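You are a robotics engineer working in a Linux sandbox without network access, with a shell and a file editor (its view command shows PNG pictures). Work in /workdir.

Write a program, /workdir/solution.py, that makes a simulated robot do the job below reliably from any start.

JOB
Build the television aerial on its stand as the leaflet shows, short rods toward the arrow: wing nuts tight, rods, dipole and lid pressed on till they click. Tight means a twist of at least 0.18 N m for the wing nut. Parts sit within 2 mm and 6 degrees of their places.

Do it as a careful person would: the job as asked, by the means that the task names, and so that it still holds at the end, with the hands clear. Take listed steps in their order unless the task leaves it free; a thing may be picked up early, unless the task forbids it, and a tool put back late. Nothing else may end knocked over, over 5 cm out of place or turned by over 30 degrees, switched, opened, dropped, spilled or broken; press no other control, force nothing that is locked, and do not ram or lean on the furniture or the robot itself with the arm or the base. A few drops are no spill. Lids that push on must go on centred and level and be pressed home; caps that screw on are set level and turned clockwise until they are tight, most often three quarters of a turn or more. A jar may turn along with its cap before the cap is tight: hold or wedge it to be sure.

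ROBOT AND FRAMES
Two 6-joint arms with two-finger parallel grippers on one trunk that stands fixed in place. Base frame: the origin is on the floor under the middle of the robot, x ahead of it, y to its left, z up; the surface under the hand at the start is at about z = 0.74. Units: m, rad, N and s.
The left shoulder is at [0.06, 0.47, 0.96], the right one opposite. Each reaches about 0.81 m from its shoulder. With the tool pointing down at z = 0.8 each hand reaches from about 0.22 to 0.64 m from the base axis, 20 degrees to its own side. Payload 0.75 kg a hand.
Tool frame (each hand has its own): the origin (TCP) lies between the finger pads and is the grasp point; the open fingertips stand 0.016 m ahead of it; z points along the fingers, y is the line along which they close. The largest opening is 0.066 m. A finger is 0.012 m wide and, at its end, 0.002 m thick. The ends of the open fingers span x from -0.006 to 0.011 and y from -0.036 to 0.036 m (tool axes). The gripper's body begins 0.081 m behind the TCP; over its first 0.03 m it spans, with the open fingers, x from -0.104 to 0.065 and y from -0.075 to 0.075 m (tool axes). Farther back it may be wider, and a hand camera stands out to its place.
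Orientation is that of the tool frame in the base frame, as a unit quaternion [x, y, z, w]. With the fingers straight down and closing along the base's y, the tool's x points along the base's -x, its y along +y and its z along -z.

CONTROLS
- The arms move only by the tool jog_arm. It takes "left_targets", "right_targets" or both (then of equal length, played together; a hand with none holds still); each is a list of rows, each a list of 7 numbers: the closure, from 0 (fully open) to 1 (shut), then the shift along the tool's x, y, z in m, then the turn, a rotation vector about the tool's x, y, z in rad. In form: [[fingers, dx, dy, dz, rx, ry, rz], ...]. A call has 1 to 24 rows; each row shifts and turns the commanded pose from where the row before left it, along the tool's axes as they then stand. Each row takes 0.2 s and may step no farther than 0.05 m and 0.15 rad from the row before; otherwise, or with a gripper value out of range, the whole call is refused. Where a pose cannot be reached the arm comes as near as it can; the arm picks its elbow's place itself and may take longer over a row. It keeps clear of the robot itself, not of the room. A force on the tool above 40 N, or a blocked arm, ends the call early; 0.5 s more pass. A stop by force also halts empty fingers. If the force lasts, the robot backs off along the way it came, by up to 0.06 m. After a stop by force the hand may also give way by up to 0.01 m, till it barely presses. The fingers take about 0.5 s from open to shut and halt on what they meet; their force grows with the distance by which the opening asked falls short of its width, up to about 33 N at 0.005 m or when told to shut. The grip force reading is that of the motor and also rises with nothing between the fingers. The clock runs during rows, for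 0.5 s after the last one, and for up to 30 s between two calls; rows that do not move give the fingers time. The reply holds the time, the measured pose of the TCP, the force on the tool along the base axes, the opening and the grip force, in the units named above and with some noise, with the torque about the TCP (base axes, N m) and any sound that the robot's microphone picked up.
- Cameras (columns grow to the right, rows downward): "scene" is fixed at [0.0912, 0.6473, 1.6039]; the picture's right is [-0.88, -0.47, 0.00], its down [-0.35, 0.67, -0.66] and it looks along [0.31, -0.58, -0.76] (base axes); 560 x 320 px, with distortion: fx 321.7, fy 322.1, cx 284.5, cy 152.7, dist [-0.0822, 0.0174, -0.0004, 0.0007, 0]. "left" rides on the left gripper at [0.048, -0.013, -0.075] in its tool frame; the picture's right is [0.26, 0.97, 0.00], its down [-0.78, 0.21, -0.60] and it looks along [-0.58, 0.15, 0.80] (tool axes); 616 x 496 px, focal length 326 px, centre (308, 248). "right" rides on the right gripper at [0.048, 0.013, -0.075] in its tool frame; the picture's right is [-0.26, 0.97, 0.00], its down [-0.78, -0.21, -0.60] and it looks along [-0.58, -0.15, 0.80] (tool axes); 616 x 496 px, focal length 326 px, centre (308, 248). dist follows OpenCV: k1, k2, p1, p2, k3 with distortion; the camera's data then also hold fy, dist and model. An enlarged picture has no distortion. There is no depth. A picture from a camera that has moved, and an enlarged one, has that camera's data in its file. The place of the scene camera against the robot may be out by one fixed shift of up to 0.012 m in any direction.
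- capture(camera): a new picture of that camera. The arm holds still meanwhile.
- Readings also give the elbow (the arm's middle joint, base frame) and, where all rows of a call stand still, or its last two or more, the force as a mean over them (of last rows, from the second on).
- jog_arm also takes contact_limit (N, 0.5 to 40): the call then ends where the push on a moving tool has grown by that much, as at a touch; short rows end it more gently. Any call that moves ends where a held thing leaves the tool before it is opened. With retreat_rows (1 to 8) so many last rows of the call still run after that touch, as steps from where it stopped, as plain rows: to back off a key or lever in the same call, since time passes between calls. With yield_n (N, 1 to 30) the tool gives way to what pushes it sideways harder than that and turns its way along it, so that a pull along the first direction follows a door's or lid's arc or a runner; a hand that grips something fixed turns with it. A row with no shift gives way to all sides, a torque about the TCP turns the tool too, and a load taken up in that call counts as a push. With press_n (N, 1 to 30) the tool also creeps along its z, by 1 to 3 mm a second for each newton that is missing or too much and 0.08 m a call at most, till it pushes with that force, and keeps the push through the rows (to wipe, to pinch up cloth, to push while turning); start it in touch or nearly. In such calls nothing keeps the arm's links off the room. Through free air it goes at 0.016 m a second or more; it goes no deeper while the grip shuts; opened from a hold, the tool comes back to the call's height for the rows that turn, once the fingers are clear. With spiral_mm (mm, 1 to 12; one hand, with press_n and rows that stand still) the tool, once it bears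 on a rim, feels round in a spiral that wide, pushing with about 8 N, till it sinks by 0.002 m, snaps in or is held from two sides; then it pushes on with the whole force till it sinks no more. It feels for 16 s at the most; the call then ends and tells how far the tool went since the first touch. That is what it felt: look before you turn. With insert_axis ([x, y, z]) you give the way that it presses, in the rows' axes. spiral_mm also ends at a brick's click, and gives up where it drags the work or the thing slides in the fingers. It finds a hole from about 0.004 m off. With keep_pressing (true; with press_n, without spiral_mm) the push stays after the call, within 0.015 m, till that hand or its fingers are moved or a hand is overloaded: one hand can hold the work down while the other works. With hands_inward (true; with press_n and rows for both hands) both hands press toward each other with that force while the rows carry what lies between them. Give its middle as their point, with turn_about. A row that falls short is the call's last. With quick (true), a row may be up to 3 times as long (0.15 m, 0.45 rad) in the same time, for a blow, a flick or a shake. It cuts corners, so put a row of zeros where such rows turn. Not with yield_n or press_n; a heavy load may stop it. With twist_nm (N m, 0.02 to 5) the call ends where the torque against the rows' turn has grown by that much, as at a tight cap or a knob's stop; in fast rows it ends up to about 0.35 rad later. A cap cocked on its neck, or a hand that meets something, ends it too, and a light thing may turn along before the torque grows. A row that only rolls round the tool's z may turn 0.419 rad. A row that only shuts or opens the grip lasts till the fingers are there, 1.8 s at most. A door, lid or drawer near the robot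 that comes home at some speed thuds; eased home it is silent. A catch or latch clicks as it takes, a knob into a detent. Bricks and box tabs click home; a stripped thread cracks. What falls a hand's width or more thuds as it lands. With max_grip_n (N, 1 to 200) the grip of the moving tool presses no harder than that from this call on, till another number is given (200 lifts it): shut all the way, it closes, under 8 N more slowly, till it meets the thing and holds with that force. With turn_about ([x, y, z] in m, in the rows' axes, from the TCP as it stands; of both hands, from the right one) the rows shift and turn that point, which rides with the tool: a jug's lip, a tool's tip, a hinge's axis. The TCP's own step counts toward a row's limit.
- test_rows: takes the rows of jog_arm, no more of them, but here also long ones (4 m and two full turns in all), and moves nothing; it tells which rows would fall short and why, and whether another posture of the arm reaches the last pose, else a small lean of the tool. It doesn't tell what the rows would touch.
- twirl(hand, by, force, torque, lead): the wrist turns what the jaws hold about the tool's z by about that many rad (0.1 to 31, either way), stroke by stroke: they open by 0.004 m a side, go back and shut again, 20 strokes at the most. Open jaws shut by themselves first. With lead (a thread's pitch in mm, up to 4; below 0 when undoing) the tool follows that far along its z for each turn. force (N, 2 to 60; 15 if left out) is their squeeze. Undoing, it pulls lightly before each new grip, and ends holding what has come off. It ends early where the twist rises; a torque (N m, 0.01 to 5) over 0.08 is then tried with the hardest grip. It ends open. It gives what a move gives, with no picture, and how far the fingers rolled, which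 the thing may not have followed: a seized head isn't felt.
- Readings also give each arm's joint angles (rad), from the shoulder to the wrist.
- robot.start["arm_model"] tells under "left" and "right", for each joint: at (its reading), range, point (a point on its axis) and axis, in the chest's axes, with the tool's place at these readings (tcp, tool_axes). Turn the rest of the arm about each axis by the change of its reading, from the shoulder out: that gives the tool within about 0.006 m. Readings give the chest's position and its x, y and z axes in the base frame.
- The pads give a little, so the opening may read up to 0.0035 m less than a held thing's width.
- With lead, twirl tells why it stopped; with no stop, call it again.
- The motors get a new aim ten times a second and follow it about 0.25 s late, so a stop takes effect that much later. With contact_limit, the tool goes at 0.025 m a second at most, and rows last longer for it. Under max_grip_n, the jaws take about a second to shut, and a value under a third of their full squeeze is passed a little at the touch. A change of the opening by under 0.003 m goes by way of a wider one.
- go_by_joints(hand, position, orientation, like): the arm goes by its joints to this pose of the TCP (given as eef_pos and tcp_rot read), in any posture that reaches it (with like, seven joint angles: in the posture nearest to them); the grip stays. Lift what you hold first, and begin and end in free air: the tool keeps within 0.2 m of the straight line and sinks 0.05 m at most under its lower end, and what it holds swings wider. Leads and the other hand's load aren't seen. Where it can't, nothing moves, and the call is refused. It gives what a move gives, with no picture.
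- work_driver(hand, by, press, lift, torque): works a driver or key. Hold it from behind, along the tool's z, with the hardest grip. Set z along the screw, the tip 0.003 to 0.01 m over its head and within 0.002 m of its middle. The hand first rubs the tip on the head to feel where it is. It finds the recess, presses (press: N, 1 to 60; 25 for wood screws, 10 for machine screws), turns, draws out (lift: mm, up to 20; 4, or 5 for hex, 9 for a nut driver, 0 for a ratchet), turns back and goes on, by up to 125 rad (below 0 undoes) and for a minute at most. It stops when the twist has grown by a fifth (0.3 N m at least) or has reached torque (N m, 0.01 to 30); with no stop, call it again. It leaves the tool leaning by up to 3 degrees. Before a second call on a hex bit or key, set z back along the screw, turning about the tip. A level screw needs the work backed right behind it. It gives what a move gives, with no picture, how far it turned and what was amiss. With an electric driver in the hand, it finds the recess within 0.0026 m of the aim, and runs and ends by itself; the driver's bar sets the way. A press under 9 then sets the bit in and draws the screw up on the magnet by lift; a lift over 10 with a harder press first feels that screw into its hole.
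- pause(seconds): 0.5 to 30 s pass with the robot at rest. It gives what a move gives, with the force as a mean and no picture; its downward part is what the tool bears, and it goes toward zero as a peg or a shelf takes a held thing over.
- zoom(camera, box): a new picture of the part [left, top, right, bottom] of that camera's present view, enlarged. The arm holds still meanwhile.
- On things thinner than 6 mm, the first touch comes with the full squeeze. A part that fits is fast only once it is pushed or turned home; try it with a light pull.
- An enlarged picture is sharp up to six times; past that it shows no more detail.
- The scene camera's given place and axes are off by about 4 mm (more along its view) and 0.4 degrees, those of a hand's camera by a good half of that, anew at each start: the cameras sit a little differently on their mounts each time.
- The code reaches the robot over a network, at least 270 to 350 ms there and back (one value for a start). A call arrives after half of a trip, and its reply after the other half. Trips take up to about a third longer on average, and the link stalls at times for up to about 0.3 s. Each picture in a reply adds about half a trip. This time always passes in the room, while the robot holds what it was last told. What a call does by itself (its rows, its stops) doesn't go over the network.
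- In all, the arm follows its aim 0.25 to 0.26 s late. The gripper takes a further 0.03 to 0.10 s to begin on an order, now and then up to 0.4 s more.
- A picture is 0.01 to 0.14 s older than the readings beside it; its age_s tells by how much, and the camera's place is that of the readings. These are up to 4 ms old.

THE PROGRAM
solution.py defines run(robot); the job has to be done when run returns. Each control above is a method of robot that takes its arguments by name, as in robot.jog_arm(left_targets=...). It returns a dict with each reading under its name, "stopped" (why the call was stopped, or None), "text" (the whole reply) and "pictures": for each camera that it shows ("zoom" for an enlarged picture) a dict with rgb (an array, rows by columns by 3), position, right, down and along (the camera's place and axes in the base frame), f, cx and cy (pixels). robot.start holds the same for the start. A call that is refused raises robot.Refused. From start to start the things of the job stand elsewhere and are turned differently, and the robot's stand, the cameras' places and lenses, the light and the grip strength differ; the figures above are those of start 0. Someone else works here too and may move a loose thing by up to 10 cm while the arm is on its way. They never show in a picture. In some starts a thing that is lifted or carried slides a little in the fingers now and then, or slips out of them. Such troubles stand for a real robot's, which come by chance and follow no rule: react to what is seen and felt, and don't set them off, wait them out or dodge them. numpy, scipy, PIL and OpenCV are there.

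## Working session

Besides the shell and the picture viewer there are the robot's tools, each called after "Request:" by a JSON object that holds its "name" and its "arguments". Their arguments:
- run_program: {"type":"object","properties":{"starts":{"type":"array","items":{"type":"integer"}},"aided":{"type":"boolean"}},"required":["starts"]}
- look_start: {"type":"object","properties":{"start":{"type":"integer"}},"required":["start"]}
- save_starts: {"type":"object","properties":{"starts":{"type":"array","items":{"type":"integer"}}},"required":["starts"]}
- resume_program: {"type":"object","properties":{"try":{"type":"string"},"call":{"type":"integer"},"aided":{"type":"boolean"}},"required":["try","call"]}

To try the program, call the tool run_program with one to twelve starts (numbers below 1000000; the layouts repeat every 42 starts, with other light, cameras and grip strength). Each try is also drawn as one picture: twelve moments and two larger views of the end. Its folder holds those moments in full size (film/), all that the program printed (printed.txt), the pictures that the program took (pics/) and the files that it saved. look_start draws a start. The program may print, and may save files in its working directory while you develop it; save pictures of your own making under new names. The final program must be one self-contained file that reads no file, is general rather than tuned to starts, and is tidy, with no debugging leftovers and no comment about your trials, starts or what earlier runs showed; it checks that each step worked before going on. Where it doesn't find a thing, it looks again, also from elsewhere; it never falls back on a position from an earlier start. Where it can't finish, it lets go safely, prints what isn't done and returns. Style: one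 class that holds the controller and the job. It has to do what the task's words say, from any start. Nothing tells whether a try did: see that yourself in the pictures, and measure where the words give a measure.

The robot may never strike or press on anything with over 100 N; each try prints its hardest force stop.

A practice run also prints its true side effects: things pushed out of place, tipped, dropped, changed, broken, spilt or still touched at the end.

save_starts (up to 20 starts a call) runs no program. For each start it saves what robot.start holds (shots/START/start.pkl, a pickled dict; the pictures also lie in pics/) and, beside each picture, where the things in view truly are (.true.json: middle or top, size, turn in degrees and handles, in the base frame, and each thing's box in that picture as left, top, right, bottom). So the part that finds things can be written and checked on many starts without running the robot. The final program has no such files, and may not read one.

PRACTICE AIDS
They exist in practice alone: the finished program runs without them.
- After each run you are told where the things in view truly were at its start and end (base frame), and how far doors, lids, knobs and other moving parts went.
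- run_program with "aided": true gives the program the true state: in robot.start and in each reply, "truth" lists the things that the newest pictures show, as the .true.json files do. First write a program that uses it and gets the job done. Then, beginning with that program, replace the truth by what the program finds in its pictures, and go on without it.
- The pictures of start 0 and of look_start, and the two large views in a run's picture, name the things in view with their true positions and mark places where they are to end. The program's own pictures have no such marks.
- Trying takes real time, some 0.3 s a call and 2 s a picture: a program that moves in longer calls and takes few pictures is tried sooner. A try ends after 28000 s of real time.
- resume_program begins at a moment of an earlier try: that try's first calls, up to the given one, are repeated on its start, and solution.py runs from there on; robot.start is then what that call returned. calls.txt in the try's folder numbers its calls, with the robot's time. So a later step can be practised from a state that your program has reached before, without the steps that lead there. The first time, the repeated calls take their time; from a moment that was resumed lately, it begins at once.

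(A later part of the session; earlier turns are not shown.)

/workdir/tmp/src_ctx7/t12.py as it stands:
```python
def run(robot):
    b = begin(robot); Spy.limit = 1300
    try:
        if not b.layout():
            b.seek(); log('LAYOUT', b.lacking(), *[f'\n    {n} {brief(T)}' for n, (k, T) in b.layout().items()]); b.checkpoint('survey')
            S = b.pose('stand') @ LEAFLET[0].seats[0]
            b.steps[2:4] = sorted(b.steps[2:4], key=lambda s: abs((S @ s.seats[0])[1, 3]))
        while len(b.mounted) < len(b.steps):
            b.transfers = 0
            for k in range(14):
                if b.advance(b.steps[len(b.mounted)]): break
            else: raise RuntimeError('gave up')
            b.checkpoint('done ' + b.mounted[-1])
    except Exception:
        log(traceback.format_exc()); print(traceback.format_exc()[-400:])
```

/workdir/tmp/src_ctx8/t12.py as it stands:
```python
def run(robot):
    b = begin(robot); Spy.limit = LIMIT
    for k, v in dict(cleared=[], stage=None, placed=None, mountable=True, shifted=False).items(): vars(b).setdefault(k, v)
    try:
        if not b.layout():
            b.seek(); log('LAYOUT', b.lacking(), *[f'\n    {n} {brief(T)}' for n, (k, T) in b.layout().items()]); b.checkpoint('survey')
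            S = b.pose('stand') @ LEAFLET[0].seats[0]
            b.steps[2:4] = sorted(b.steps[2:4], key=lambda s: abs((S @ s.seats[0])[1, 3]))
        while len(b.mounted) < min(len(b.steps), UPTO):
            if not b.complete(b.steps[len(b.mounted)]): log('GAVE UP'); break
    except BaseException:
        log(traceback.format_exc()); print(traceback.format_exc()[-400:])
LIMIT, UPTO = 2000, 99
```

View /workdir/tmp/a.png

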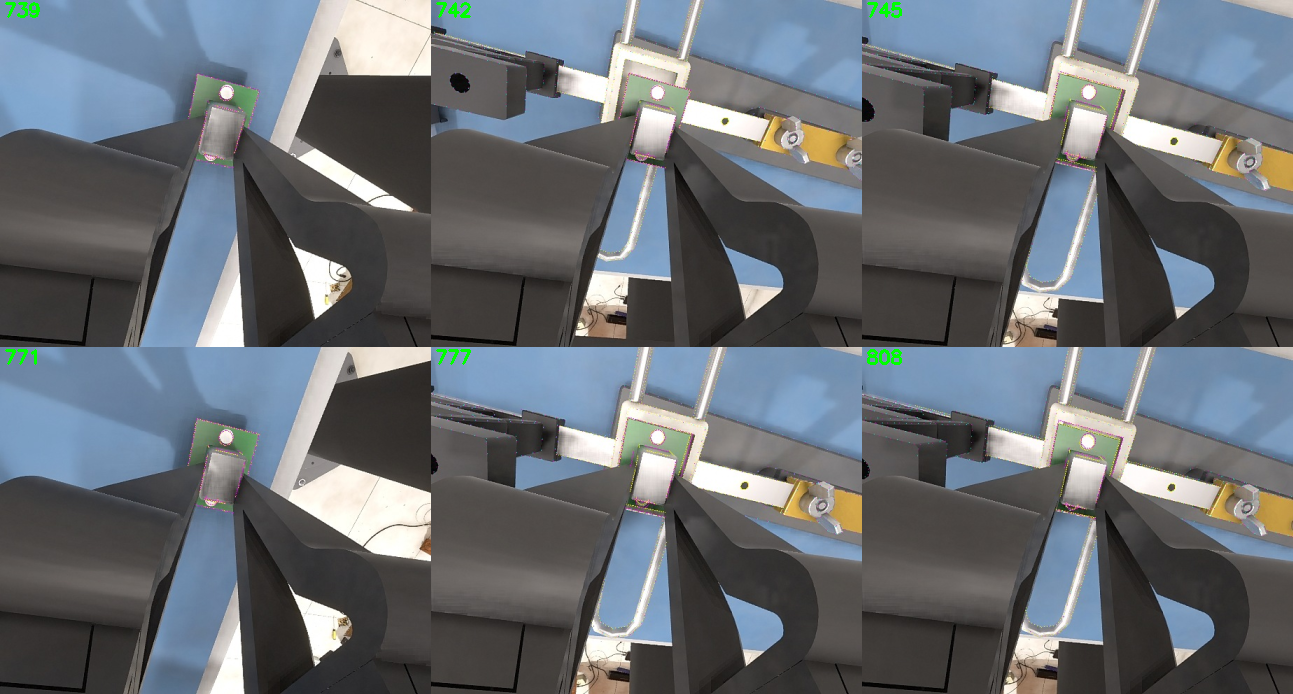

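```bash
cd /workdir; wc -l src/*.py; cat src/mk.sh; cat src/t12.py
```

```text
   218 src/a_base.py
   104 src/b_prim.py
    88 src/c_parts.py
   216 src/d_vision.py
   328 src/e_plan.py
   187 src/e_spot.py
   378 src/f_core.py
   140 src/g_plan.py
   126 src/h_move.py
   233 src/h_seek.py
   622 src/i_job.py
  2717 src/lib.py
    16 src/sheet.py
    53 src/t1.py
    11 src/t10.py
    14 src/t11.py
    17 src/t12.py
    29 src/t13.py
    26 src/t14.py
    27 src/t15.py
     7 src/t16.py
    12 src/t2.py
    27 src/t3.py
    12 src/t4.py
    13 src/t5.py
    46 src/t6.py
    46 src/t7.py
    31 src/t8.py
    17 src/t9.py
    69 src/tcommon.py
    77 src/z_dev.py
  5907 total
#!/bin/bash
cd /workdir/src; cat a_base.py b_prim.py c_parts.py d_vision.py $(ls e_*.py 2>/dev/null) f_core.py $(ls g_*.py h_*.py i_*.py 2>/dev/null) z_dev.py > lib.py; cat lib.py $1 > ../solution.py
def run(robot):
    b = begin(robot); Spy.limit = LIMIT
    try:
        if not b.layout():
            b.attempt(b.prepare); log('LAYOUT', b.lacking(), *[f'\n    {n} {brief(T)}' for n, (k, T) in b.layout().items()]); b.checkpoint('survey')
        while len(b.mounted) < min(len(b.steps), UPTO):
            step = b.steps[len(b.mounted)]
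            if not b.complete():
                log('GAVE UP', step.kind); print('GAVE UP', step.kind); b.placed = None
                if step.kind == 'boom': break
                for hand in HANDS: any(b.attempt(b.retire, hand) for _ in range(2))
                b.steps = b.steps[:len(b.mounted)] + [s for s in b.steps[len(b.mounted) + 1:] if s.on != step.kind]
        for hand in HANDS: b.attempt(b.retire, hand)
        print('mounted', len(b.mounted), 't', b.reply['time_s'])
    except BaseException:
        log(traceback.format_exc()); print(traceback.format_exc()[-100:], len(b.mounted))
LIMIT, UPTO, PATIENCE = 3500, 99, 4
```

```bash
cd /workdir; cat src/i_job.py | head -520
```

```text
    # ---- taking and setting down
    def look(self, view, names, **slacks):
        """Fits the named parts in a view. Returns those that were found."""
        if set(names) & {'stand', *self.mounted}:
            self.locate_work(view)
        return [name for name in names if self.locate(view, name, slacks.get(name))]

    def neighbours(self, point, reach, without=()):
        """The parts within reach of a point, the nearest first."""
        gaps = {name: distance(SHAPES[kind], move(inv(T), point[None]), reach) for name, (kind, T) in self.layout().items() if name not in without}
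        return sorted((name for name in gaps if gaps[name] < reach), key=gaps.get)

    def widest(self, T, least, points):
        """The widest opening of the fingers that leaves them room at T."""
        return next((width for width in (OPENING, 0.05, 0.036) if width > least and hand_room(T, width, points) > 0.006), least)

    def holds(self, hand):
        return self.width(hand) > 0.004

    def take(self, name, way):
        """Picks a part up, unless it turns out to lie otherwise than was thought."""
        hand, planned, kind = way.hand, self.pose(name), self.nodes[name].kind
        self.park(OTHER[hand])
        goal = lambda back=0.0: backed(self.pose(name) @ way.G, back)
        self.travel(hand, self.joints_for(hand, goal(0.048)), self.widest(goal(0.048), way.opening, self.obstacles(self.layout())))
        self.loosen(name, spread(1, 1, 0.5, 1, 1, 2))
        view = self.picture(hand)
        self.look(view, self.neighbours(planned[:3, 3], 0.07, [name])[:3])
        rod, view.free = kind in ROD_LENGTHS, ~silhouette(view, self.blockers(view, [name]))
        found = self.locate(view, name, spread(8, 8, 4, 3, 8, 3) if rod else spread(8, 8, 4, 8, 8, 8))
        log('   likeness', name, found and (round(found.score, 2), round(likeness(view, kind, found.C), 2)))  # dev
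        if not found or found.score * max(likeness(view, kind, found.C), 0.18 * rod) < 0.08:
            self.refuted.append((kind, planned[:3, 3]))
            return self.forget(name)
        if rod and self.wavered < 2:
            self.check_roll(view, name)
        self.ground(name)
        change = offset(planned, self.pose(name))
        log('take', name, hand, 'change', mm(change), 'opening', round(way.opening, 3), 'lean', round(lean(goal()) / DEG), way.groping)  # dev
        if (norm(change[3:]) > 15 * DEG or self.joints_for(hand, goal(), -0.02) is None
                or fingertips_low(goal(), way.opening) < max(lowest(SHAPES[kind], self.pose(name)), TABLE) - 0.0015
                or hand_room(goal(), way.opening, self.obstacles(self.layout(), name)) < -0.0005):
            return
        self.glide(hand, goal(0.018), closure=1 - way.opening / OPENING)
        self.loosen(name, spread(0.5, 0.5, 0.2, 0.5, 0.5, 1))
        if not self.look(self.picture(hand), [name], **{name: spread(4, 4, 2, 4, 4, 4)}):
            self.forget(name)
            raise RuntimeError(f'the {name} is not to be seen from close by')
        self.glide(hand, goal(0.008))
        self.settle(hand, goal(0.008), 0.0015)
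        self.glide(hand, goal())
        log('   grasp error', mm(offset(goal(), self.pose(hand))))  # dev
        if way.groping:
            self.press(hand, 5, lambda: False, 3)
            self.relax(hand)
        self.grasp(hand, name, way)

    def grasp(self, hand, name, way):
        """Shuts the fingers on a part, slowly if they meet it at a slant, lifts it a little and looks how it is held."""
        if way.skew != (0, 0) and not (self.nodes[name].kind == 'nut' and way.grip.fits):
            for width in np.arange(way.opening - 0.008, way.grip.width, -0.005):
                self.set_fingers(hand, width)
        self.set_fingers(hand, 0)
        state(self, hand, 'gripped')  # dev
        self.grip[hand], self.clarity, self.wavered, gripped = way.grip, 0, 0, self.pose(hand)
        self.attach(name, hand)
        self.squeeze(name, way.grip)
        if -0.005 < self.width(hand) - way.grip.width < 0.0025:
            self.glide(hand, lifted(gripped, 0.008))
            self.check_hold(hand)
            if self.find_load(self.picture(hand), spread(4, 4, 4, 6, 6, 6)):
                self.chances = self.chances if self.sits_well(hand) else 0
                return
            self.glide(hand, gripped)
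        self.refuted += [(self.nodes[name].kind, self.pose(name)[:3, 3])] * (not self.holds(hand))
        self.let_go(hand, way.opening)
        self.forget(name)
        way.grip.cost += 1
        raise RuntimeError(f'the fingers have missed the {name}')

    def squeeze(self, name, grip):
        """Takes in that the jaws have turned and centred the part. They do not turn a nut about its round hub."""
        node, hub = self.nodes[name], self.nodes[name].kind == 'nut' and grip.width == HUB
        line = unit(np.array([0, 1, 0]) - node.T[:3, 2] * node.T[1, 2]) if hub else node.T[:3, :3] @ grip.G[:3, 1]
        node.T = turned(node.T, np.cross(line, [0, 1, 0]), PAD)
        node.T[1, 3] -= move(node.T @ grip.G, PAD)[1]
        self.loosen(name, spread(0.8, 0.8, 0.8, 3, 3, 12 if hub else 3))

    def sits_well(self, hand):
        """Whether the held part lies between the fingers about as its grip has it."""
        grip, G = self.grip[hand], inv(self.nodes[self.load(hand)].T)
        deeper = fingertips_low(grip.G, grip.width) - fingertips_low(G, grip.width)
        log('   in hand', round(math.acos(min(G[2, :3] @ grip.G[2, :3], 1)) / DEG), 'deeper', round(deeper * 1e3, 1))  # dev
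        return G[2, :3] @ grip.G[2, :3] > math.cos(20 * DEG) and -0.006 < deeper < grip.spare

    def let_go(self, hand, width, parent=None):
        """Opens the fingers that far and draws them back."""
        name = self.load(hand)
        self.relax(hand, HOLD_DOWN * bool(parent and self.clicked))
        self.attach(name, parent)
        self.loosen(name, spread(1, 1, 1.5, 2, 2, 2))
        self.set_fingers(hand, min(width, OPENING))
        self.glide(hand, backed(self.pose(hand), 0.04))

    def check_hold(self, hand):
        if not self.holds(hand):
            raise RuntimeError(f'the {self.load(hand)} has slipped out')

    def find_load(self, view, slack):
        """Fits the held part in a view, though it may have slid or turned between the pads. True if it was found."""
        name = self.load(view.hand)
        self.swivel(view.hand, 2 * DEG)
        found = self.match(view, name, slack, 8)
        if not found or found.score < 0.7 * self.clarity:
            self.swivel(view.hand, 20 * DEG)
            slack = spread(10, 10, 10, 12, 12, 12)
        found = self.locate(view, name, slack)
        self.clarity = found.score if found else 0
        return bool(found)

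    def sight(self, hand, others, slack):
        """Takes a picture of the held part and of the parts it goes on. Returns the view if it shows the first of those."""
        view = self.picture(hand)
        if self.load(hand) and not self.find_load(view, slack):
            self.chances = 0
            raise RuntimeError(f'the {self.load(hand)} is not to be seen in the fingers')
        return view if others[0] in self.look(view, others) else None

    def foresight(self, view, T, others):
        """How far the place below the fingers would be left in doubt by a view like this one with the tool at T."""
        hand, layout, below = view.hand, self.layout(), shift(*move(T, PAD)[:2], self.pose(others[0])[2, 3])
        eye, H = inv(T @ self.nodes[hand + ' camera'].T), np.diag(1 / spread(3, 3, 3, 1, 1, 1) ** 2)
        places = {name: eye @ (T @ self.nodes[name].T if name == self.load(hand) else U) for name, (_, U) in layout.items()}
        for name in others:
            shape, C = SHAPES[layout[name][0]], places[name]
            bodies = view.fingers + [(SHAPES[layout[other][0]], U) for other, U in places.items() if other != name]
            s = samples(view, shape, C, overlapping(view, shape, C, bodies), 110)
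            if len(s.p) >= 10:
                J = image_edges(view, C, s)[2] @ adjoint(inv(below) @ layout[name][1])
                H += J.T @ (J * (0.2 * s.w)[:, None])
        return math.sqrt(np.diag(np.linalg.inv(H))[:2].max())

    def vantages(self, hand, T, others):
        """Poses of the tool near T from which to look past the held part at those below, the best first."""
        if self.load(hand) == 'boom':
            return [T @ shift(y=y) for y in (0.03, -0.03, 0) if self.joints_for(hand, T @ shift(y=y), 0.02) is not None]
        view, points, options = self.view_of(hand, self.robot.start['pictures'][hand]), self.surroundings(hand), []
        for x, y, z in itertools.product((0, 0.03, -0.03), (0, 0.03, -0.03), (0, 0.025)):
            U = shift(*rz(heading(T @ frame(DOWN))) @ [x, y, z]) @ T
            q = self.joints_for(hand, U, 0.02)
            column = [q] + [self.joints_for(hand, lifted(U, height)) for height in (0.03, 0.06)]
            if q is not None and (not (x or y or z) or all(self.clearance(hand, c, points) > 0.008 for c in column if c is not None)):
                options.append((self.foresight(view, U, others) + 0.006 * norm([x, y, z]), U))
        log('   vantages', [(round(c * 1e3, 2), (1e3 * (U - T)[:3, 3]).round().tolist()) for c, U in sorted(options, key=lambda o: o[0])[:4]], 'plain', round(options[0][0] * 1e3, 2))  # dev
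        return [U for _, U in sorted(options, key=lambda option: option[0])[:3]]

    def hover(self, hand, goal, heights, others):
        """Brings a held part over its goal, looking on the way down, and from the side if it hides what lies below."""
        name, heights, seen = self.load(hand), [h for h in heights if self.joints_for(hand, goal(h), 0.02) is not None], False
        if not heights:
            raise RuntimeError(f'the place for the {name} is out of reach')
        for T in self.vantages(hand, goal(heights[0]), others):
            self.travel(hand, self.joints_for(hand, T))
            self.check_hold(hand)
            seen = self.sight(hand, others, spread(6, 6, 6, 8, 8, 8)) or seen
            log('   doubt', mm(self.doubt(name, others[0])))  # dev
            if seen and name != 'boom' and self.doubt(name, others[0])[:2].max() < 0.0008:
                break
        if not seen:
            self.shifted = True
            raise RuntimeError(f'the {others[0]} is not where it was')
        if norm((goal(heights[0]) - self.pose(hand))[:3, 3]) > 0.012:
            self.travel(hand, self.joints_for(hand, goal(heights[0])))
        for above, height in zip(heights, heights[1:]):
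            if norm((goal(above) - self.pose(hand))[:2, 3]) > 0.002:
                self.glide(hand, goal(above))
            self.glide(hand, goal(height))
            self.check_hold(hand)
            self.sight(hand, others, spread(3, 3, 3, 5, 5, 5))

    def set_down(self, hand):
        """Sets the held part down on its stage, or on the best free place. Unless it surely stands there, it has to be found anew."""
        name, stage, width, step = self.load(hand), self.stage, self.grip[hand].width, self.step()
        kind, now = self.nodes[name].kind, self.obstacles(self.layout(), name)
        stands = stage is not None and tilt(inv(stage.T) @ stage.lands) < 0.05 and tilt(stage.lands) < 0.1
        self.stage, self.chances = None, 0
        if stage is None:
            seatings = self.seatings(step, self.pose(step.on), now) if step.kind == kind else []
            stage = self.staging(kind, hand, inv(self.nodes[name].T), width, now, now, seatings)
        if stage is None:
            raise RuntimeError(f'there is no free place for the {name}')
        goal = lambda height: lifted(stage.T, height) @ inv(self.nodes[name].T)
        self.travel(hand, self.joints_for(hand, goal(0.015)))
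        self.check_hold(hand)
        seen = self.find_load(self.picture(hand), spread(6, 6, 6, 8, 8, 8))
        log('SET DOWN', name, seen, stands, brief(stage.T), 'lean', round(lean(goal(0)) / DEG))  # dev
        if self.joints_for(hand, goal(0), -0.02) is None or lowest(BODY, goal(0)) < MAT + 0.002 or hand_room(goal(0), width, now) < -0.002:
            raise RuntimeError(f'the {name} has turned in the fingers')
        gap = max(MAT - 0.001 - fingertips_low(goal(0), width), 0 if seen else 0.008)
        self.glide(hand, goal(gap + 0.004))
        self.glide(hand, goal(gap - 0.002), 0.003)
        self.let_go(hand, width + 0.008)
        self.transfers += 1
        if stands and not gap:
            self.nodes[name].T = frame(rz(heading(self.pose(name))), (*self.pose(name)[:2, 3], stage.lands[2, 3]))
        else:
            self.forget(name)

    # ---- screwing
    def stroke(self, hand, middle, end, width, **options):
        """Sets the fingers and then rolls them about their middle to that angle. Returns why that was stopped, if it was.

        Only open fingers are brought back on their line: what holds others off it would fling them the other way."""
        start = offset(middle, self.pose(hand))[5]
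        path = [self.eased(hand, self.q[hand] - np.eye(6)[5] * SIDE[hand] * (angle - start), rolled(middle, angle), [0, 2, 3, 4, 5])
                for angle in np.linspace(start, end, int(abs(end - start) / 0.4) + 2)]
        aims = [self.aim[hand]] + self.aims_along(hand, path[1:], None if self.width(hand) > CLEAR - 0.005 else path[0])
        return self.jog(hand, aims, 1 - width / OPENING, quick=True, **options)

    def twist(self, hand):
        """The torque with which the wrist turns clockwise."""
        return -float(self.pose(hand)[:3, 2] @ self.reply[hand + '_ft_torque'])

    def find_nut(self, view, name, step):
        """Looks for a nut on its stud. Returns how far it is above its seat, or None."""
        seat, fits, doubt = lifted(step.seats[0], -step.thread), [], spread(0.8, 0.8, 2.5, 1, 1, 12)
        for height, yaw in itertools.product((0.001, 0.0045), np.arange(6) * np.pi / 6):
            T = seat @ frame(rz(yaw), (0, 0, height))
            self.add(name, step.on, T, doubt)
            fits.append((self.match(view, name, tries=0), T))
        found, T = max(fits, key=lambda item: item[0].score if item[0] else 0)
        self.add(name, step.on, T, doubt)
        return offset(seat, self.nodes[name].T)[2] if found and self.locate(view, name, tries=0) else None

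    def spin(self, hand, name, middle):
        """Turns a nut by its wings, half a turn a stroke. True if it has become tight.

        The more the fingers lean, the wider they have to be so that neither gets in between the wings."""
        angle = lambda: offset(middle, self.pose(hand))[5]
        astray = lambda: norm(offset(rolled(middle, angle()), self.pose(hand))[:2])
        self.stroke(hand, middle, wrap(heading(inv(middle) @ self.pose(name) @ frame(DOWN)), np.pi), CLEAR)
        for k in range(22):
            if angle() > STROKE / 2 - 0.3:
                self.stroke(hand, middle, angle() - STROKE, CLEAR)
                state(self, hand, f'   back off {mm(offset(rolled(middle, angle()), self.pose(hand)))}')  # dev
< truncated lines 247-269 >
...)
        way = min(filter(None, ways), key=lambda way: way.cost)
        hand, planned = way.hand, seat()
        log('SCREW', name, hand, 'cost', round(way.cost, 1), 'room', round(way.room * 1e3, 1), 'lean', round(lean(way.T) / DEG))  # dev
        middle = lambda: self.leant(hand, shift(*(seat() - planned)) @ way.T, seat() + WINGS * UP)
        goal = lambda back=0.0: backed(rolled(middle(), 0), back)
        self.park(OTHER[hand])
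        for _ in range(7):
            self.travel(hand, self.joints_for(hand, goal(0.03) @ frame(rz((0, 1.3, -1.3)[misses]))), CLEAR)
            self.loosen('stand', 3 * SLIDING)
            view = self.sight(hand, others, None)
            if view is None:
                self.shifted = True
                raise RuntimeError(f'the {step.on} is not where it was')
            height = self.find_nut(view, name, step)
            log('NUT', name, height and round(height * 1e3, 1), tight); show_truth(self, hand, 'nut', 'stand')  # dev
            misses = misses + 1 if height is None else 0
            if misses > 2 and not tight:
                self.forget(name)
            if misses > 2 or (tight and not misses and height < 0.0035):
                return tight
            if misses:
                continue
            self.glide(hand, goal(0.012))
            self.look(self.picture(hand), others + [name])
            self.glide(hand, goal(0.003))
            self.settle(hand, goal(0.003), 0.001)
            self.glide(hand, goal())
            log('   middle', round(lean(middle()) / DEG), self.q[hand].round(2))  # dev
            tight = self.spin(hand, name, middle())
            self.relax(hand)
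            self.set_fingers(hand, CLEAR)
            self.ease(hand, backed(self.pose(hand), 0.025), [0, 1, 3, 4, 5])
        raise RuntimeError(f'the {name} does not get tight')

    # ---- mounting
    def fixture(self, step, point):
        """The parts by which the place of a step is told."""
        near = [name for name in self.neighbours(point, 0.05) if name in self.mounted or name == 'stand']
        return [step.on] + [name for name in near if name != step.on][:3]

    def lower(self, hand, goal, height, step):
        """Lowers a held part bit by bit until it bears on something, clicks or is as low as it may go.

        Near a touch the shoulder does it: whether that sticks or slips, the part stays on its line. Once the part
        is guided by what it goes on, it is not steered any more."""
        stalls, free = 0, True
        while stalls < 3 and height() > step.floor:
            before = height()
            free = free and not stalls and before > step.first - 0.001
            target = lambda z: goal(z) if free else lifted(self.pose(hand), z - before)
            if 0.005 < before < step.first - 0.006:
                self.glide(hand, target(max(before - 0.009, 0.002)))
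            else:
                self.ease(hand, target(min(before - 0.003, max(step.first - 0.002, before - 0.005))), [1, 3, 4, 5])
            state(self, hand, f'lower {mm(offset(goal(0) @ self.nodes[self.load(hand)].T, self.pose(self.load(hand))))}')  # dev
            stalls = stalls + 1 if before - height() < 0.001 else 0
            if self.bearing(hand) > 7 or self.clicked:
                return

    def press(self, hand, limit, done, count=9):
        """Presses down harder and harder, up to a limit, until it is done."""
        for _ in range(count):
            if done() or self.bearing(hand) > limit:
                return
            self.push(hand, 4)
            state(self, hand, 'push')  # dev

    def entered(self, step, height, drop):
        """Whether a part is in its place, by its height over the seat and by how much lower it has got than when it was blocked."""
        if step.kind in STRADDLING or (step.clicks and self.fast()):
            return self.clicked
        return drop > step.drop or (not step.thread and height < min(0.6 * step.first, 0.004))

    def next_peck(self, step, pecks):
        """Where beside its seat to try a part next. Legs first feel across the boom; once they are astride, the pin feels along it."""
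        if step.kind in STRADDLING:
            astride = [k for k, peck in enumerate(pecks) if peck.height < step.first - 0.003]
            across, since = (pecks[astride[-1]].aside[1], len(pecks) - 1 - astride[-1]) if astride else (0, len(pecks))
            return np.array([SWEEP[len(astride)], across + SWEEP[since]])
        pecks = pecks[bool(step.thread):]
        deepest = min(pecks, key=lambda peck: peck.level, default=None)
        found = any(peck.level - deepest.level > step.drop for peck in pecks)
        return PECKS[len(pecks)] + (deepest.at if found else 0)

    def insert(self, hand, step, seat, others):
        """Brings a part that hovers over its seat down on it. Where it is blocked, it tries the places round about.

        A nut drops so little that it is first set beside the hole, to feel how high the stud is."""
        name, tip, pecks = self.load(hand), self.tip(hand), []
        place = lambda: offset(self.pose(step.on) @ seat, self.pose(name))
        height = lambda: place()[2]
        for _ in PECKS:
            feeling, self.clicked = step.thread and not pecks, False
            aside = 0.005 * (inv(self.pose(step.on) @ seat) @ self.pose(hand))[:2, 1] if feeling else self.next_peck(step, pecks)
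            goal = lambda z: self.pose(step.on) @ seat @ shift(*aside, z) @ inv(self.nodes[name].T)
            self.settle(hand, goal(step.first + 0.005), 0.001 if feeling else 0.0005)
            self.lower(hand, goal, height, step)
            if step.kind in STRADDLING and height() < step.first - 0.003:
                self.press(hand, step.force, lambda: self.clicked or height() < step.floor)
            pecks.append(Rec(aside=aside, level=move(forward(hand, self.q[hand]), tip)[2], at=place()[:2], height=height()))
            drop = max(peck.level for peck in pecks) - pecks[-1].level
            log('PECK', name, aside * 1e3, mm(place()), self.clicked, round(drop * 1e3, 1)); len(pecks) % 3 or show_truth(self, hand, step.kind, above=0.8, fresh=True)  # dev
            if self.entered(step, height(), drop):
                return
            if step.kind not in ('balun', 'lid', *STRADDLING) and drop < 0.0005 and abs(height() - step.first) < 0.005:
                D = self.relative(name, step.on)[0]
                self.tie(name, step.on, lifted(D, step.first - height()), spread(1e3, 1e3, 0.5 if step.thread else 1.5, 1e3, 1e3, 1e3))
            self.rise(hand, step, seat, others)
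        raise RuntimeError(f'the {name} does not go on')

    def rise(self, hand, step, seat, others):
        """Lifts a part that was blocked off its place, and looks at both again."""
        name = self.load(hand)
        self.relax(hand)
        self.glide(hand, lifted(self.pose(hand), step.first + 0.008 - min(offset(self.pose(step.on) @ seat, self.pose(name))[2], step.first)))
        self.check_hold(hand)
        self.glide(hand, self.pose(step.on) @ seat @ shift(z=step.first + 0.006) @ inv(self.nodes[name].T))
        self.loosen('stand', SLIDING / 2)
        self.loosen(name, spread(0.3, 0.3, 0.3, 1, 1, 0.5))
        self.swivel(hand, 4 * DEG)
        self.sight(hand, others, spread(3, 3, 3, 5, 5, 5))
        if not self.sits_well(hand):
            raise RuntimeError(f'the {name} has shifted in the fingers')

    def mount(self, hand, step):
        """Puts the held part on its seat and lets go of it."""
        name, width = self.load(hand), self.grip[hand].width
        others, points = self.fixture(step, (self.pose(step.on) @ step.seats[0])[:3, 3]), self.obstacles(self.layout(), name)
        cost, seat = seat_option(hand, inv(self.nodes[name].T), width, step, self.pose(step.on), points)
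        log('mount', name, hand, 'cost', round(cost, 1), others)  # dev
        if cost == np.inf:
            cost, seat = seat_option(hand, self.grip[hand].G, width, step, self.pose(step.on), points)
        goal = lambda height: lifted(self.pose(step.on) @ seat, height) @ inv(self.nodes[name].T)
        self.loosen('stand', SLIDING)
        tight = distance(SHAPES[step.kind], move(inv(lifted(self.pose(step.on) @ seat, step.first + 0.025)), points)) < 0.01
        self.hover(hand, goal, [step.first + more for more in [0.055] * tight + [0.025, 0.007]], others)
        log('   doubt', mm(self.doubt(name, step.on)), 'lean', round(lean(self.pose(hand)) / DEG), 'room', hand_room(goal(0), width, self.obstacles(self.layout(), name)), 'in hand', mm(offset(inv(self.grip[hand].G), self.nodes[name].T)))  # dev
        self.checkpoint('hover ' + name)  # dev
        self.chances = 0
        if (not self.sits_well(hand) or self.joints_for(hand, goal(0), -0.02) is None
                or hand_room(goal(0), width, self.obstacles(self.layout(), name)) < -0.004):
            raise RuntimeError(f'the {name} sits badly in the fingers')
        self.insert(hand, step, seat, others)
        self.placed, self.nodes[name].seat = Rec(name=name, hand=hand, presses=0), seat
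        rooms = {gap: hand_room(self.pose(hand), width + gap, self.obstacles(self.layout(), name)) for gap in (0.018, 0.013, 0.008)}
        self.let_go(hand, width + next(gap for gap in rooms if rooms[gap] > min(rooms[0.008] - 0.0005, 0.003)), step.on)
        self.set_fingers(hand, self.widest(self.pose(hand), self.width(hand), self.obstacles(self.layout())))
        self.checkpoint('set ' + name)  # dev

    def fast(self):
        """Whether the part that was last put on has clicked, and none has popped off."""
        return self.clicked and self.unlatched(1) <= 0

    def off_seat(self, view, name, step):
        """How far off its seat a view shows a part, or None. It is also sought farther away, but cannot lie below its seat."""
        seat = self.nodes[name].seat
        self.loosen('stand', 2 * SLIDING)
        self.add(name, step.on, seat, spread(1, 1, 2, 2, 2, 2))
        self.look(view, self.fixture(step, self.pose(name)[:3, 3]))
        for slack in (spread(4, 4, 6, 6, 6, 6), None):
            self.add(name, step.on, seat, spread(1, 1, 2, 2, 2, 2))
            found = self.locate(view, name, slack)
            if offset(seat, self.nodes[name].T)[2] > -0.002:
                break
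        return offset(seat, self.nodes[name].T) if found else None

    def seated(self, name, step, hand):
        """Looks whether a part sits on its seat: with the hand that is over it, if there is one, and if need be from other sides.

        The balun's shiny can is hard to measure, but its pocket leaves it little play."""
        views, place = [self.picture(hand)] if hand else [], (self.pose(step.on) @ self.nodes[name].seat)[:3, 3]
        aside, above, turn_limit = (0.008, 0.01, 12) if step.kind == 'balun' else (0.0022, 0.007, 6) if step.clicks else (0.003, 0.005, 6)
        for k in range(3):
            if len(views) <= k:
                self.look_down(views, place, 0.18)
            off = self.off_seat(views[k], name, step) if len(views) > k else None
            log('PLACED', name, off is not None, off is not None and mm(off), self.clicked, self.unlatched(1)); show_truth(self, hand, step.kind, above=0.8)  # dev
            if step.clicks and self.fast():
                return True
            if off is not None:
                return norm(off[:2]) < aside and off[2] < above and norm(off[3:]) < turn_limit * DEG
        self.forget(name)
        return False

    @contextlib.contextmanager
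    def touching(self, name, way, others, force):
        """Brings the hand to a part and shuts the fingers; afterwards they let go of it, pressing down with that force."""
        hand, goal = way.hand, lambda back=0.0: backed(self.pose(name) @ way.G, back)
        self.park(OTHER[hand])
        self.travel(hand, self.joints_for(hand, goal(0.035)), self.widest(goal(0.035), way.opening, self.obstacles(self.layout())))
        self.look(self.picture(hand), others + [name])
        self.set_fingers(hand, way.opening)
        self.glide(hand, goal(0.008))
        self.settle(hand, goal(0.008), 0.001)
        self.glide(hand, goal())
        self.set_fingers(hand, 0)
        try:
            yield hand
        finally:
            self.relax(hand, force)
            self.set_fingers(hand, way.opening)
            self.glide(hand, backed(self.pose(hand), 0.04))

    def press_home(self, name, step):
        """Presses on a part that sits on its seat until it clicks."""
        way = pressing_way(step.kind, self.pose(name), self.obstacles(self.layout(), name))
        log('PRESS HOME', name, way and (way.hand, round(way.cost, 1)))  # dev
        if way:
            with self.touching(name, way, self.fixture(step, self.pose(name)[:3, 3]), HOLD_DOWN) as hand:
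                self.press(hand, step.force, self.fast, 12)

    def secure(self, step):
        """Finishes the step whose part was let go on its seat, or notes that the part has come off."""
        name = self.placed.name
        done = self.screw(name, step) if step.thread else self.seated(name, step, self.placed.hand)
        if done and step.clicks and not self.fast():
            self.placed.hand, self.placed.presses = None, self.placed.presses + 1
            self.press_home(name, step)
            done = self.clicked
            if not done and self.placed.presses < (5 if name == 'dipole' else 2):
                return
        self.placed = None
        if not done:
            self.attach(name, None)
            raise RuntimeError(f'the {name} has not stayed on its seat')
        if not step.thread:
            self.tie(name, step.on, self.nodes[name].seat, spread(0.4, 0.4, 0.4, 0.7, 0.7, 0.7))
        self.mounted.append(name)
        self.latched += min(self.unlatched(), 0)
        self.checkpoint('done ' + name)  # dev

    def refasten(self):
        """After a pop, takes up again the step of the next part that may have made it."""
        self.suspects = [name for name in self.suspects if name in self.mounted and self.steps[self.mounted.index(name)].clicks]
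        log('REFASTEN', self.suspects, self.unlatched())  # dev
        if self.suspects:
            index = self.mounted.index(self.suspects.pop(0))
            self.placed, self.clicked = Rec(name=self.mounted.pop(index), hand=None, presses=0), True
            self.steps.insert(len(self.mounted), self.steps.pop(index))
        else:
            self.latched += self.unlatched()

    # ---- the job
    def fetch(self, step):
        """Takes up a part for a step, or one that has to be moved first."""
        name, way = self.best_way(step)
        if way is None:
            self.forget(name)
            raise RuntimeError(f'there is no way to take the {name}')
        log('WAY', name, way.hand, round(way.cost, 1), 'staged' if way.stage else 'direct', way.skew)  # dev
        for other in self.layout() if way.stage is None else ():
```

```bash
cd /workdir; sed -n 238,275p src/i_job.py; echo ......; sed -n 510,622p src/i_job.py
```

```text
        The more the fingers lean, the wider they have to be so that neither gets in between the wings."""
        angle = lambda: offset(middle, self.pose(hand))[5]
        astray = lambda: norm(offset(rolled(middle, angle()), self.pose(hand))[:2])
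        self.stroke(hand, middle, wrap(heading(inv(middle) @ self.pose(name) @ frame(DOWN)), np.pi), CLEAR)
        for k in range(22):
            if angle() > STROKE / 2 - 0.3:
                self.stroke(hand, middle, angle() - STROKE, CLEAR)
                state(self, hand, f'   back off {mm(offset(rolled(middle, angle()), self.pose(hand)))}')  # dev
            stopped = self.stroke(hand, middle, STROKE / 2, DRIVE + 0.01 * math.sin(lean(middle)), twist_nm=0.25)
            state(self, hand, f'stroke {k} twist {self.twist(hand):.2f} off {mm(offset(rolled(middle, angle()), self.pose(hand)))}')  # dev
            while stopped and 'torque' in stopped and angle() < STROKE / 2 + 0.1 and astray() < 0.006:
                self.stroke(hand, middle, angle() + 0.11, CLENCH)
                state(self, hand, f'tighten twist {self.twist(hand):.2f} at {angle():.2f} off {mm(offset(rolled(middle, angle()), self.pose(hand)))}')  # dev
                if self.twist(hand) > 0.4:
                    return True
            if astray() > 0.007:
                break
        return False

    def leant(self, hand, T, pivot):
        """The pose T, leant about a pivot toward the shoulder as far as need be to reach it."""
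        poses = [turned(T, k * DEG * unit(np.cross(UP, SHOULDER[hand] - pivot)), pivot) for k in range(12)]
        return next((U for U in poses if all(self.joints_for(hand, backed(rolled(U, 0), back), 0.05) is not None for back in (0, 0.03))), T)

    def screw(self, name, step):
        """Screws a nut that sits on its stud down till it is tight. False if it has come off."""
        seat, tight, misses = lambda: (self.pose(step.on) @ lifted(step.seats[0], -step.thread))[:3, 3], False, 0
        others = self.fixture(step, seat())
        ways = [turning_way(hand, seat(), self.obstacles(self.layout(), name)) for hand in HANDS]
        if not any(ways):
            raise RuntimeError(f'there is no room to turn the {name}')
        way = min(filter(None, ways), key=lambda way: way.cost)
        hand, planned = way.hand, seat()
        log('SCREW', name, hand, 'cost', round(way.cost, 1), 'room', round(way.room * 1e3, 1), 'lean', round(lean(way.T) / DEG))  # dev
        middle = lambda: self.leant(hand, shift(*(seat() - planned)) @ way.T, seat() + WINGS * UP)
        goal = lambda back=0.0: backed(rolled(middle(), 0), back)
        self.park(OTHER[hand])
......
            self.latched += self.unlatched()

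    # ---- the job
    def fetch(self, step):
        """Takes up a part for a step, or one that has to be moved first."""
        name, way = self.best_way(step)
        if way is None:
            self.forget(name)
            raise RuntimeError(f'there is no way to take the {name}')
        log('WAY', name, way.hand, round(way.cost, 1), 'staged' if way.stage else 'direct', way.skew)  # dev
        for other in self.layout() if way.stage is None else ():
            aside = other not in self.mounted + ['stand', name] and self.cleared.count(other) < 6 and self.clearing(other, name)
            if aside:
                name, way = other, aside
                self.cleared.append(other)
                log('CLEARING', name, way.hand, way.skew)  # dev
                break
        self.stage, self.chances = way.stage, 0 if way.stage else 3
        self.take(name, way)

    def advance(self):
        """Takes the next action toward the step whose turn it is."""
        step, hand = self.step(), next(filter(self.load, HANDS), None)
        if hand and not self.holds(hand):
            self.forget(self.load(hand))
        elif self.shifted:
            self.find_stand()
        elif hand and self.chances:
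            self.chances -= 1
            self.mount(hand, step)
        elif hand:
            self.set_down(hand)
        elif self.placed:
            self.secure(step)
        elif self.lost_at is not None or not self.loose(step.kind):
            self.seek(step.kind)
        else:
            self.fetch(step)

    def withdraw(self):
        """Takes each hand away from whatever it may touch: straight up, or else back along the fingers."""
        for hand in HANDS:
            points = self.surroundings(hand)
            room = self.clearance(hand, self.q[hand], points)
            if room < 0.01:
                self.relax(hand)
                for goal in (lifted(self.pose(hand), 0.025), backed(self.pose(hand), 0.025)):
                    q = self.joints_for(hand, goal)
                    if q is not None and self.clearance(hand, q, points) > min(room - 0.0005, 0.005):
                        self.glide(hand, goal)
                        break

    def attempt(self, action, *arguments):
        """Does an action; after a setback the hands draw back. True if it went well."""
        try:
            action(*arguments)
            return True
        except Exception as setback:
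            log('SETBACK', repr(setback), '' if type(setback) is RuntimeError else traceback.format_exc()); show_truth(self, None, 'stand', self.step().kind, fresh=True)  # dev
            if action != self.withdraw:
                self.attempt(self.withdraw)
            return False

    def complete(self):
        """Keeps at the next step until it is done and no click is missing, or it has gone wrong too often."""
        count, setbacks, self.transfers = len(self.mounted), 0, 0
        for _ in range(90):
            if setbacks > PATIENCE or (len(self.mounted) > count and self.unlatched() <= 0):
                break
            setbacks += not self.attempt(self.refasten if len(self.mounted) > count else self.advance)
        return len(self.mounted) > count

    def slide_stand(self, by):
        """Takes the stand by its head and slides it that far along its length."""
        T = self.pose('stand')
        way = min(transfer_picks('stand', T @ shift(by), self.obstacles(self.layout(), 'stand')),
                  key=lambda way: way.cost + effort(way.hand, T @ way.G))
        with self.touching('stand', way, [], 0) as hand:
            start, self.shifted = self.pose(hand)[:3, 3], True
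            for force in range(14, 35, 4):
                rest = (start + by * T[:3, 0] - self.pose(hand)[:3, 3]) * [1, 1, 0]
                if np.sign(by) * rest @ T[:3, 0] > 0.003:
                    ahead = self.lead[hand][0] + self.pressure(hand, force, unit(rest))
                    self.jog(hand, [q + ahead for q in self.line(hand, shift(*rest) @ self.pose(hand), 0.004)])
                    state(self, hand, f'slid {force} {(self.pose(hand)[:3, 3] - start) * 1e3}'); show_truth(self, hand, 'stand', fresh=True)  # dev
            self.nodes['stand'].T = shift(*(self.pose(hand)[:3, 3] - start)[:2]) @ self.pose('stand')

    def prepare(self):
        """Finds the parts and makes room. Of the two nuts on the clamp, the one that is nearer to the robot's middle comes first."""
        self.seek()
        if not self.loose('stand'):
            raise RuntimeError('the stand is not to be found')
        by = self.room_to_make()
        log('SLIDE', by)  # dev
        if by:
            self.attempt(self.slide_stand, by)
        boom = self.pose('stand') @ self.steps[0].seats[0]
        self.steps[2:4] = sorted(self.steps[2:4], key=lambda step: abs((boom @ step.seats[0])[1, 3]))

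    def retire(self, hand):
        """Sets down what the hand still holds and takes it clear of the work."""
        if self.load(hand) and self.holds(hand):
            self.set_down(hand)
        self.park(hand)

    def build(self):
        """Does the steps in their order, and tells what is left undone."""
        if any(self.attempt(self.prepare) for _ in range(3)):
            all(self.complete() for _ in LEAFLET)
        for hand in HANDS:
            any(self.attempt(self.retire, hand) for _ in range(3))
        left = [step.kind for step in self.steps[len(self.mounted):]]
        print('not done: ' + ', '.join(left) if left else 'the aerial is built')
```

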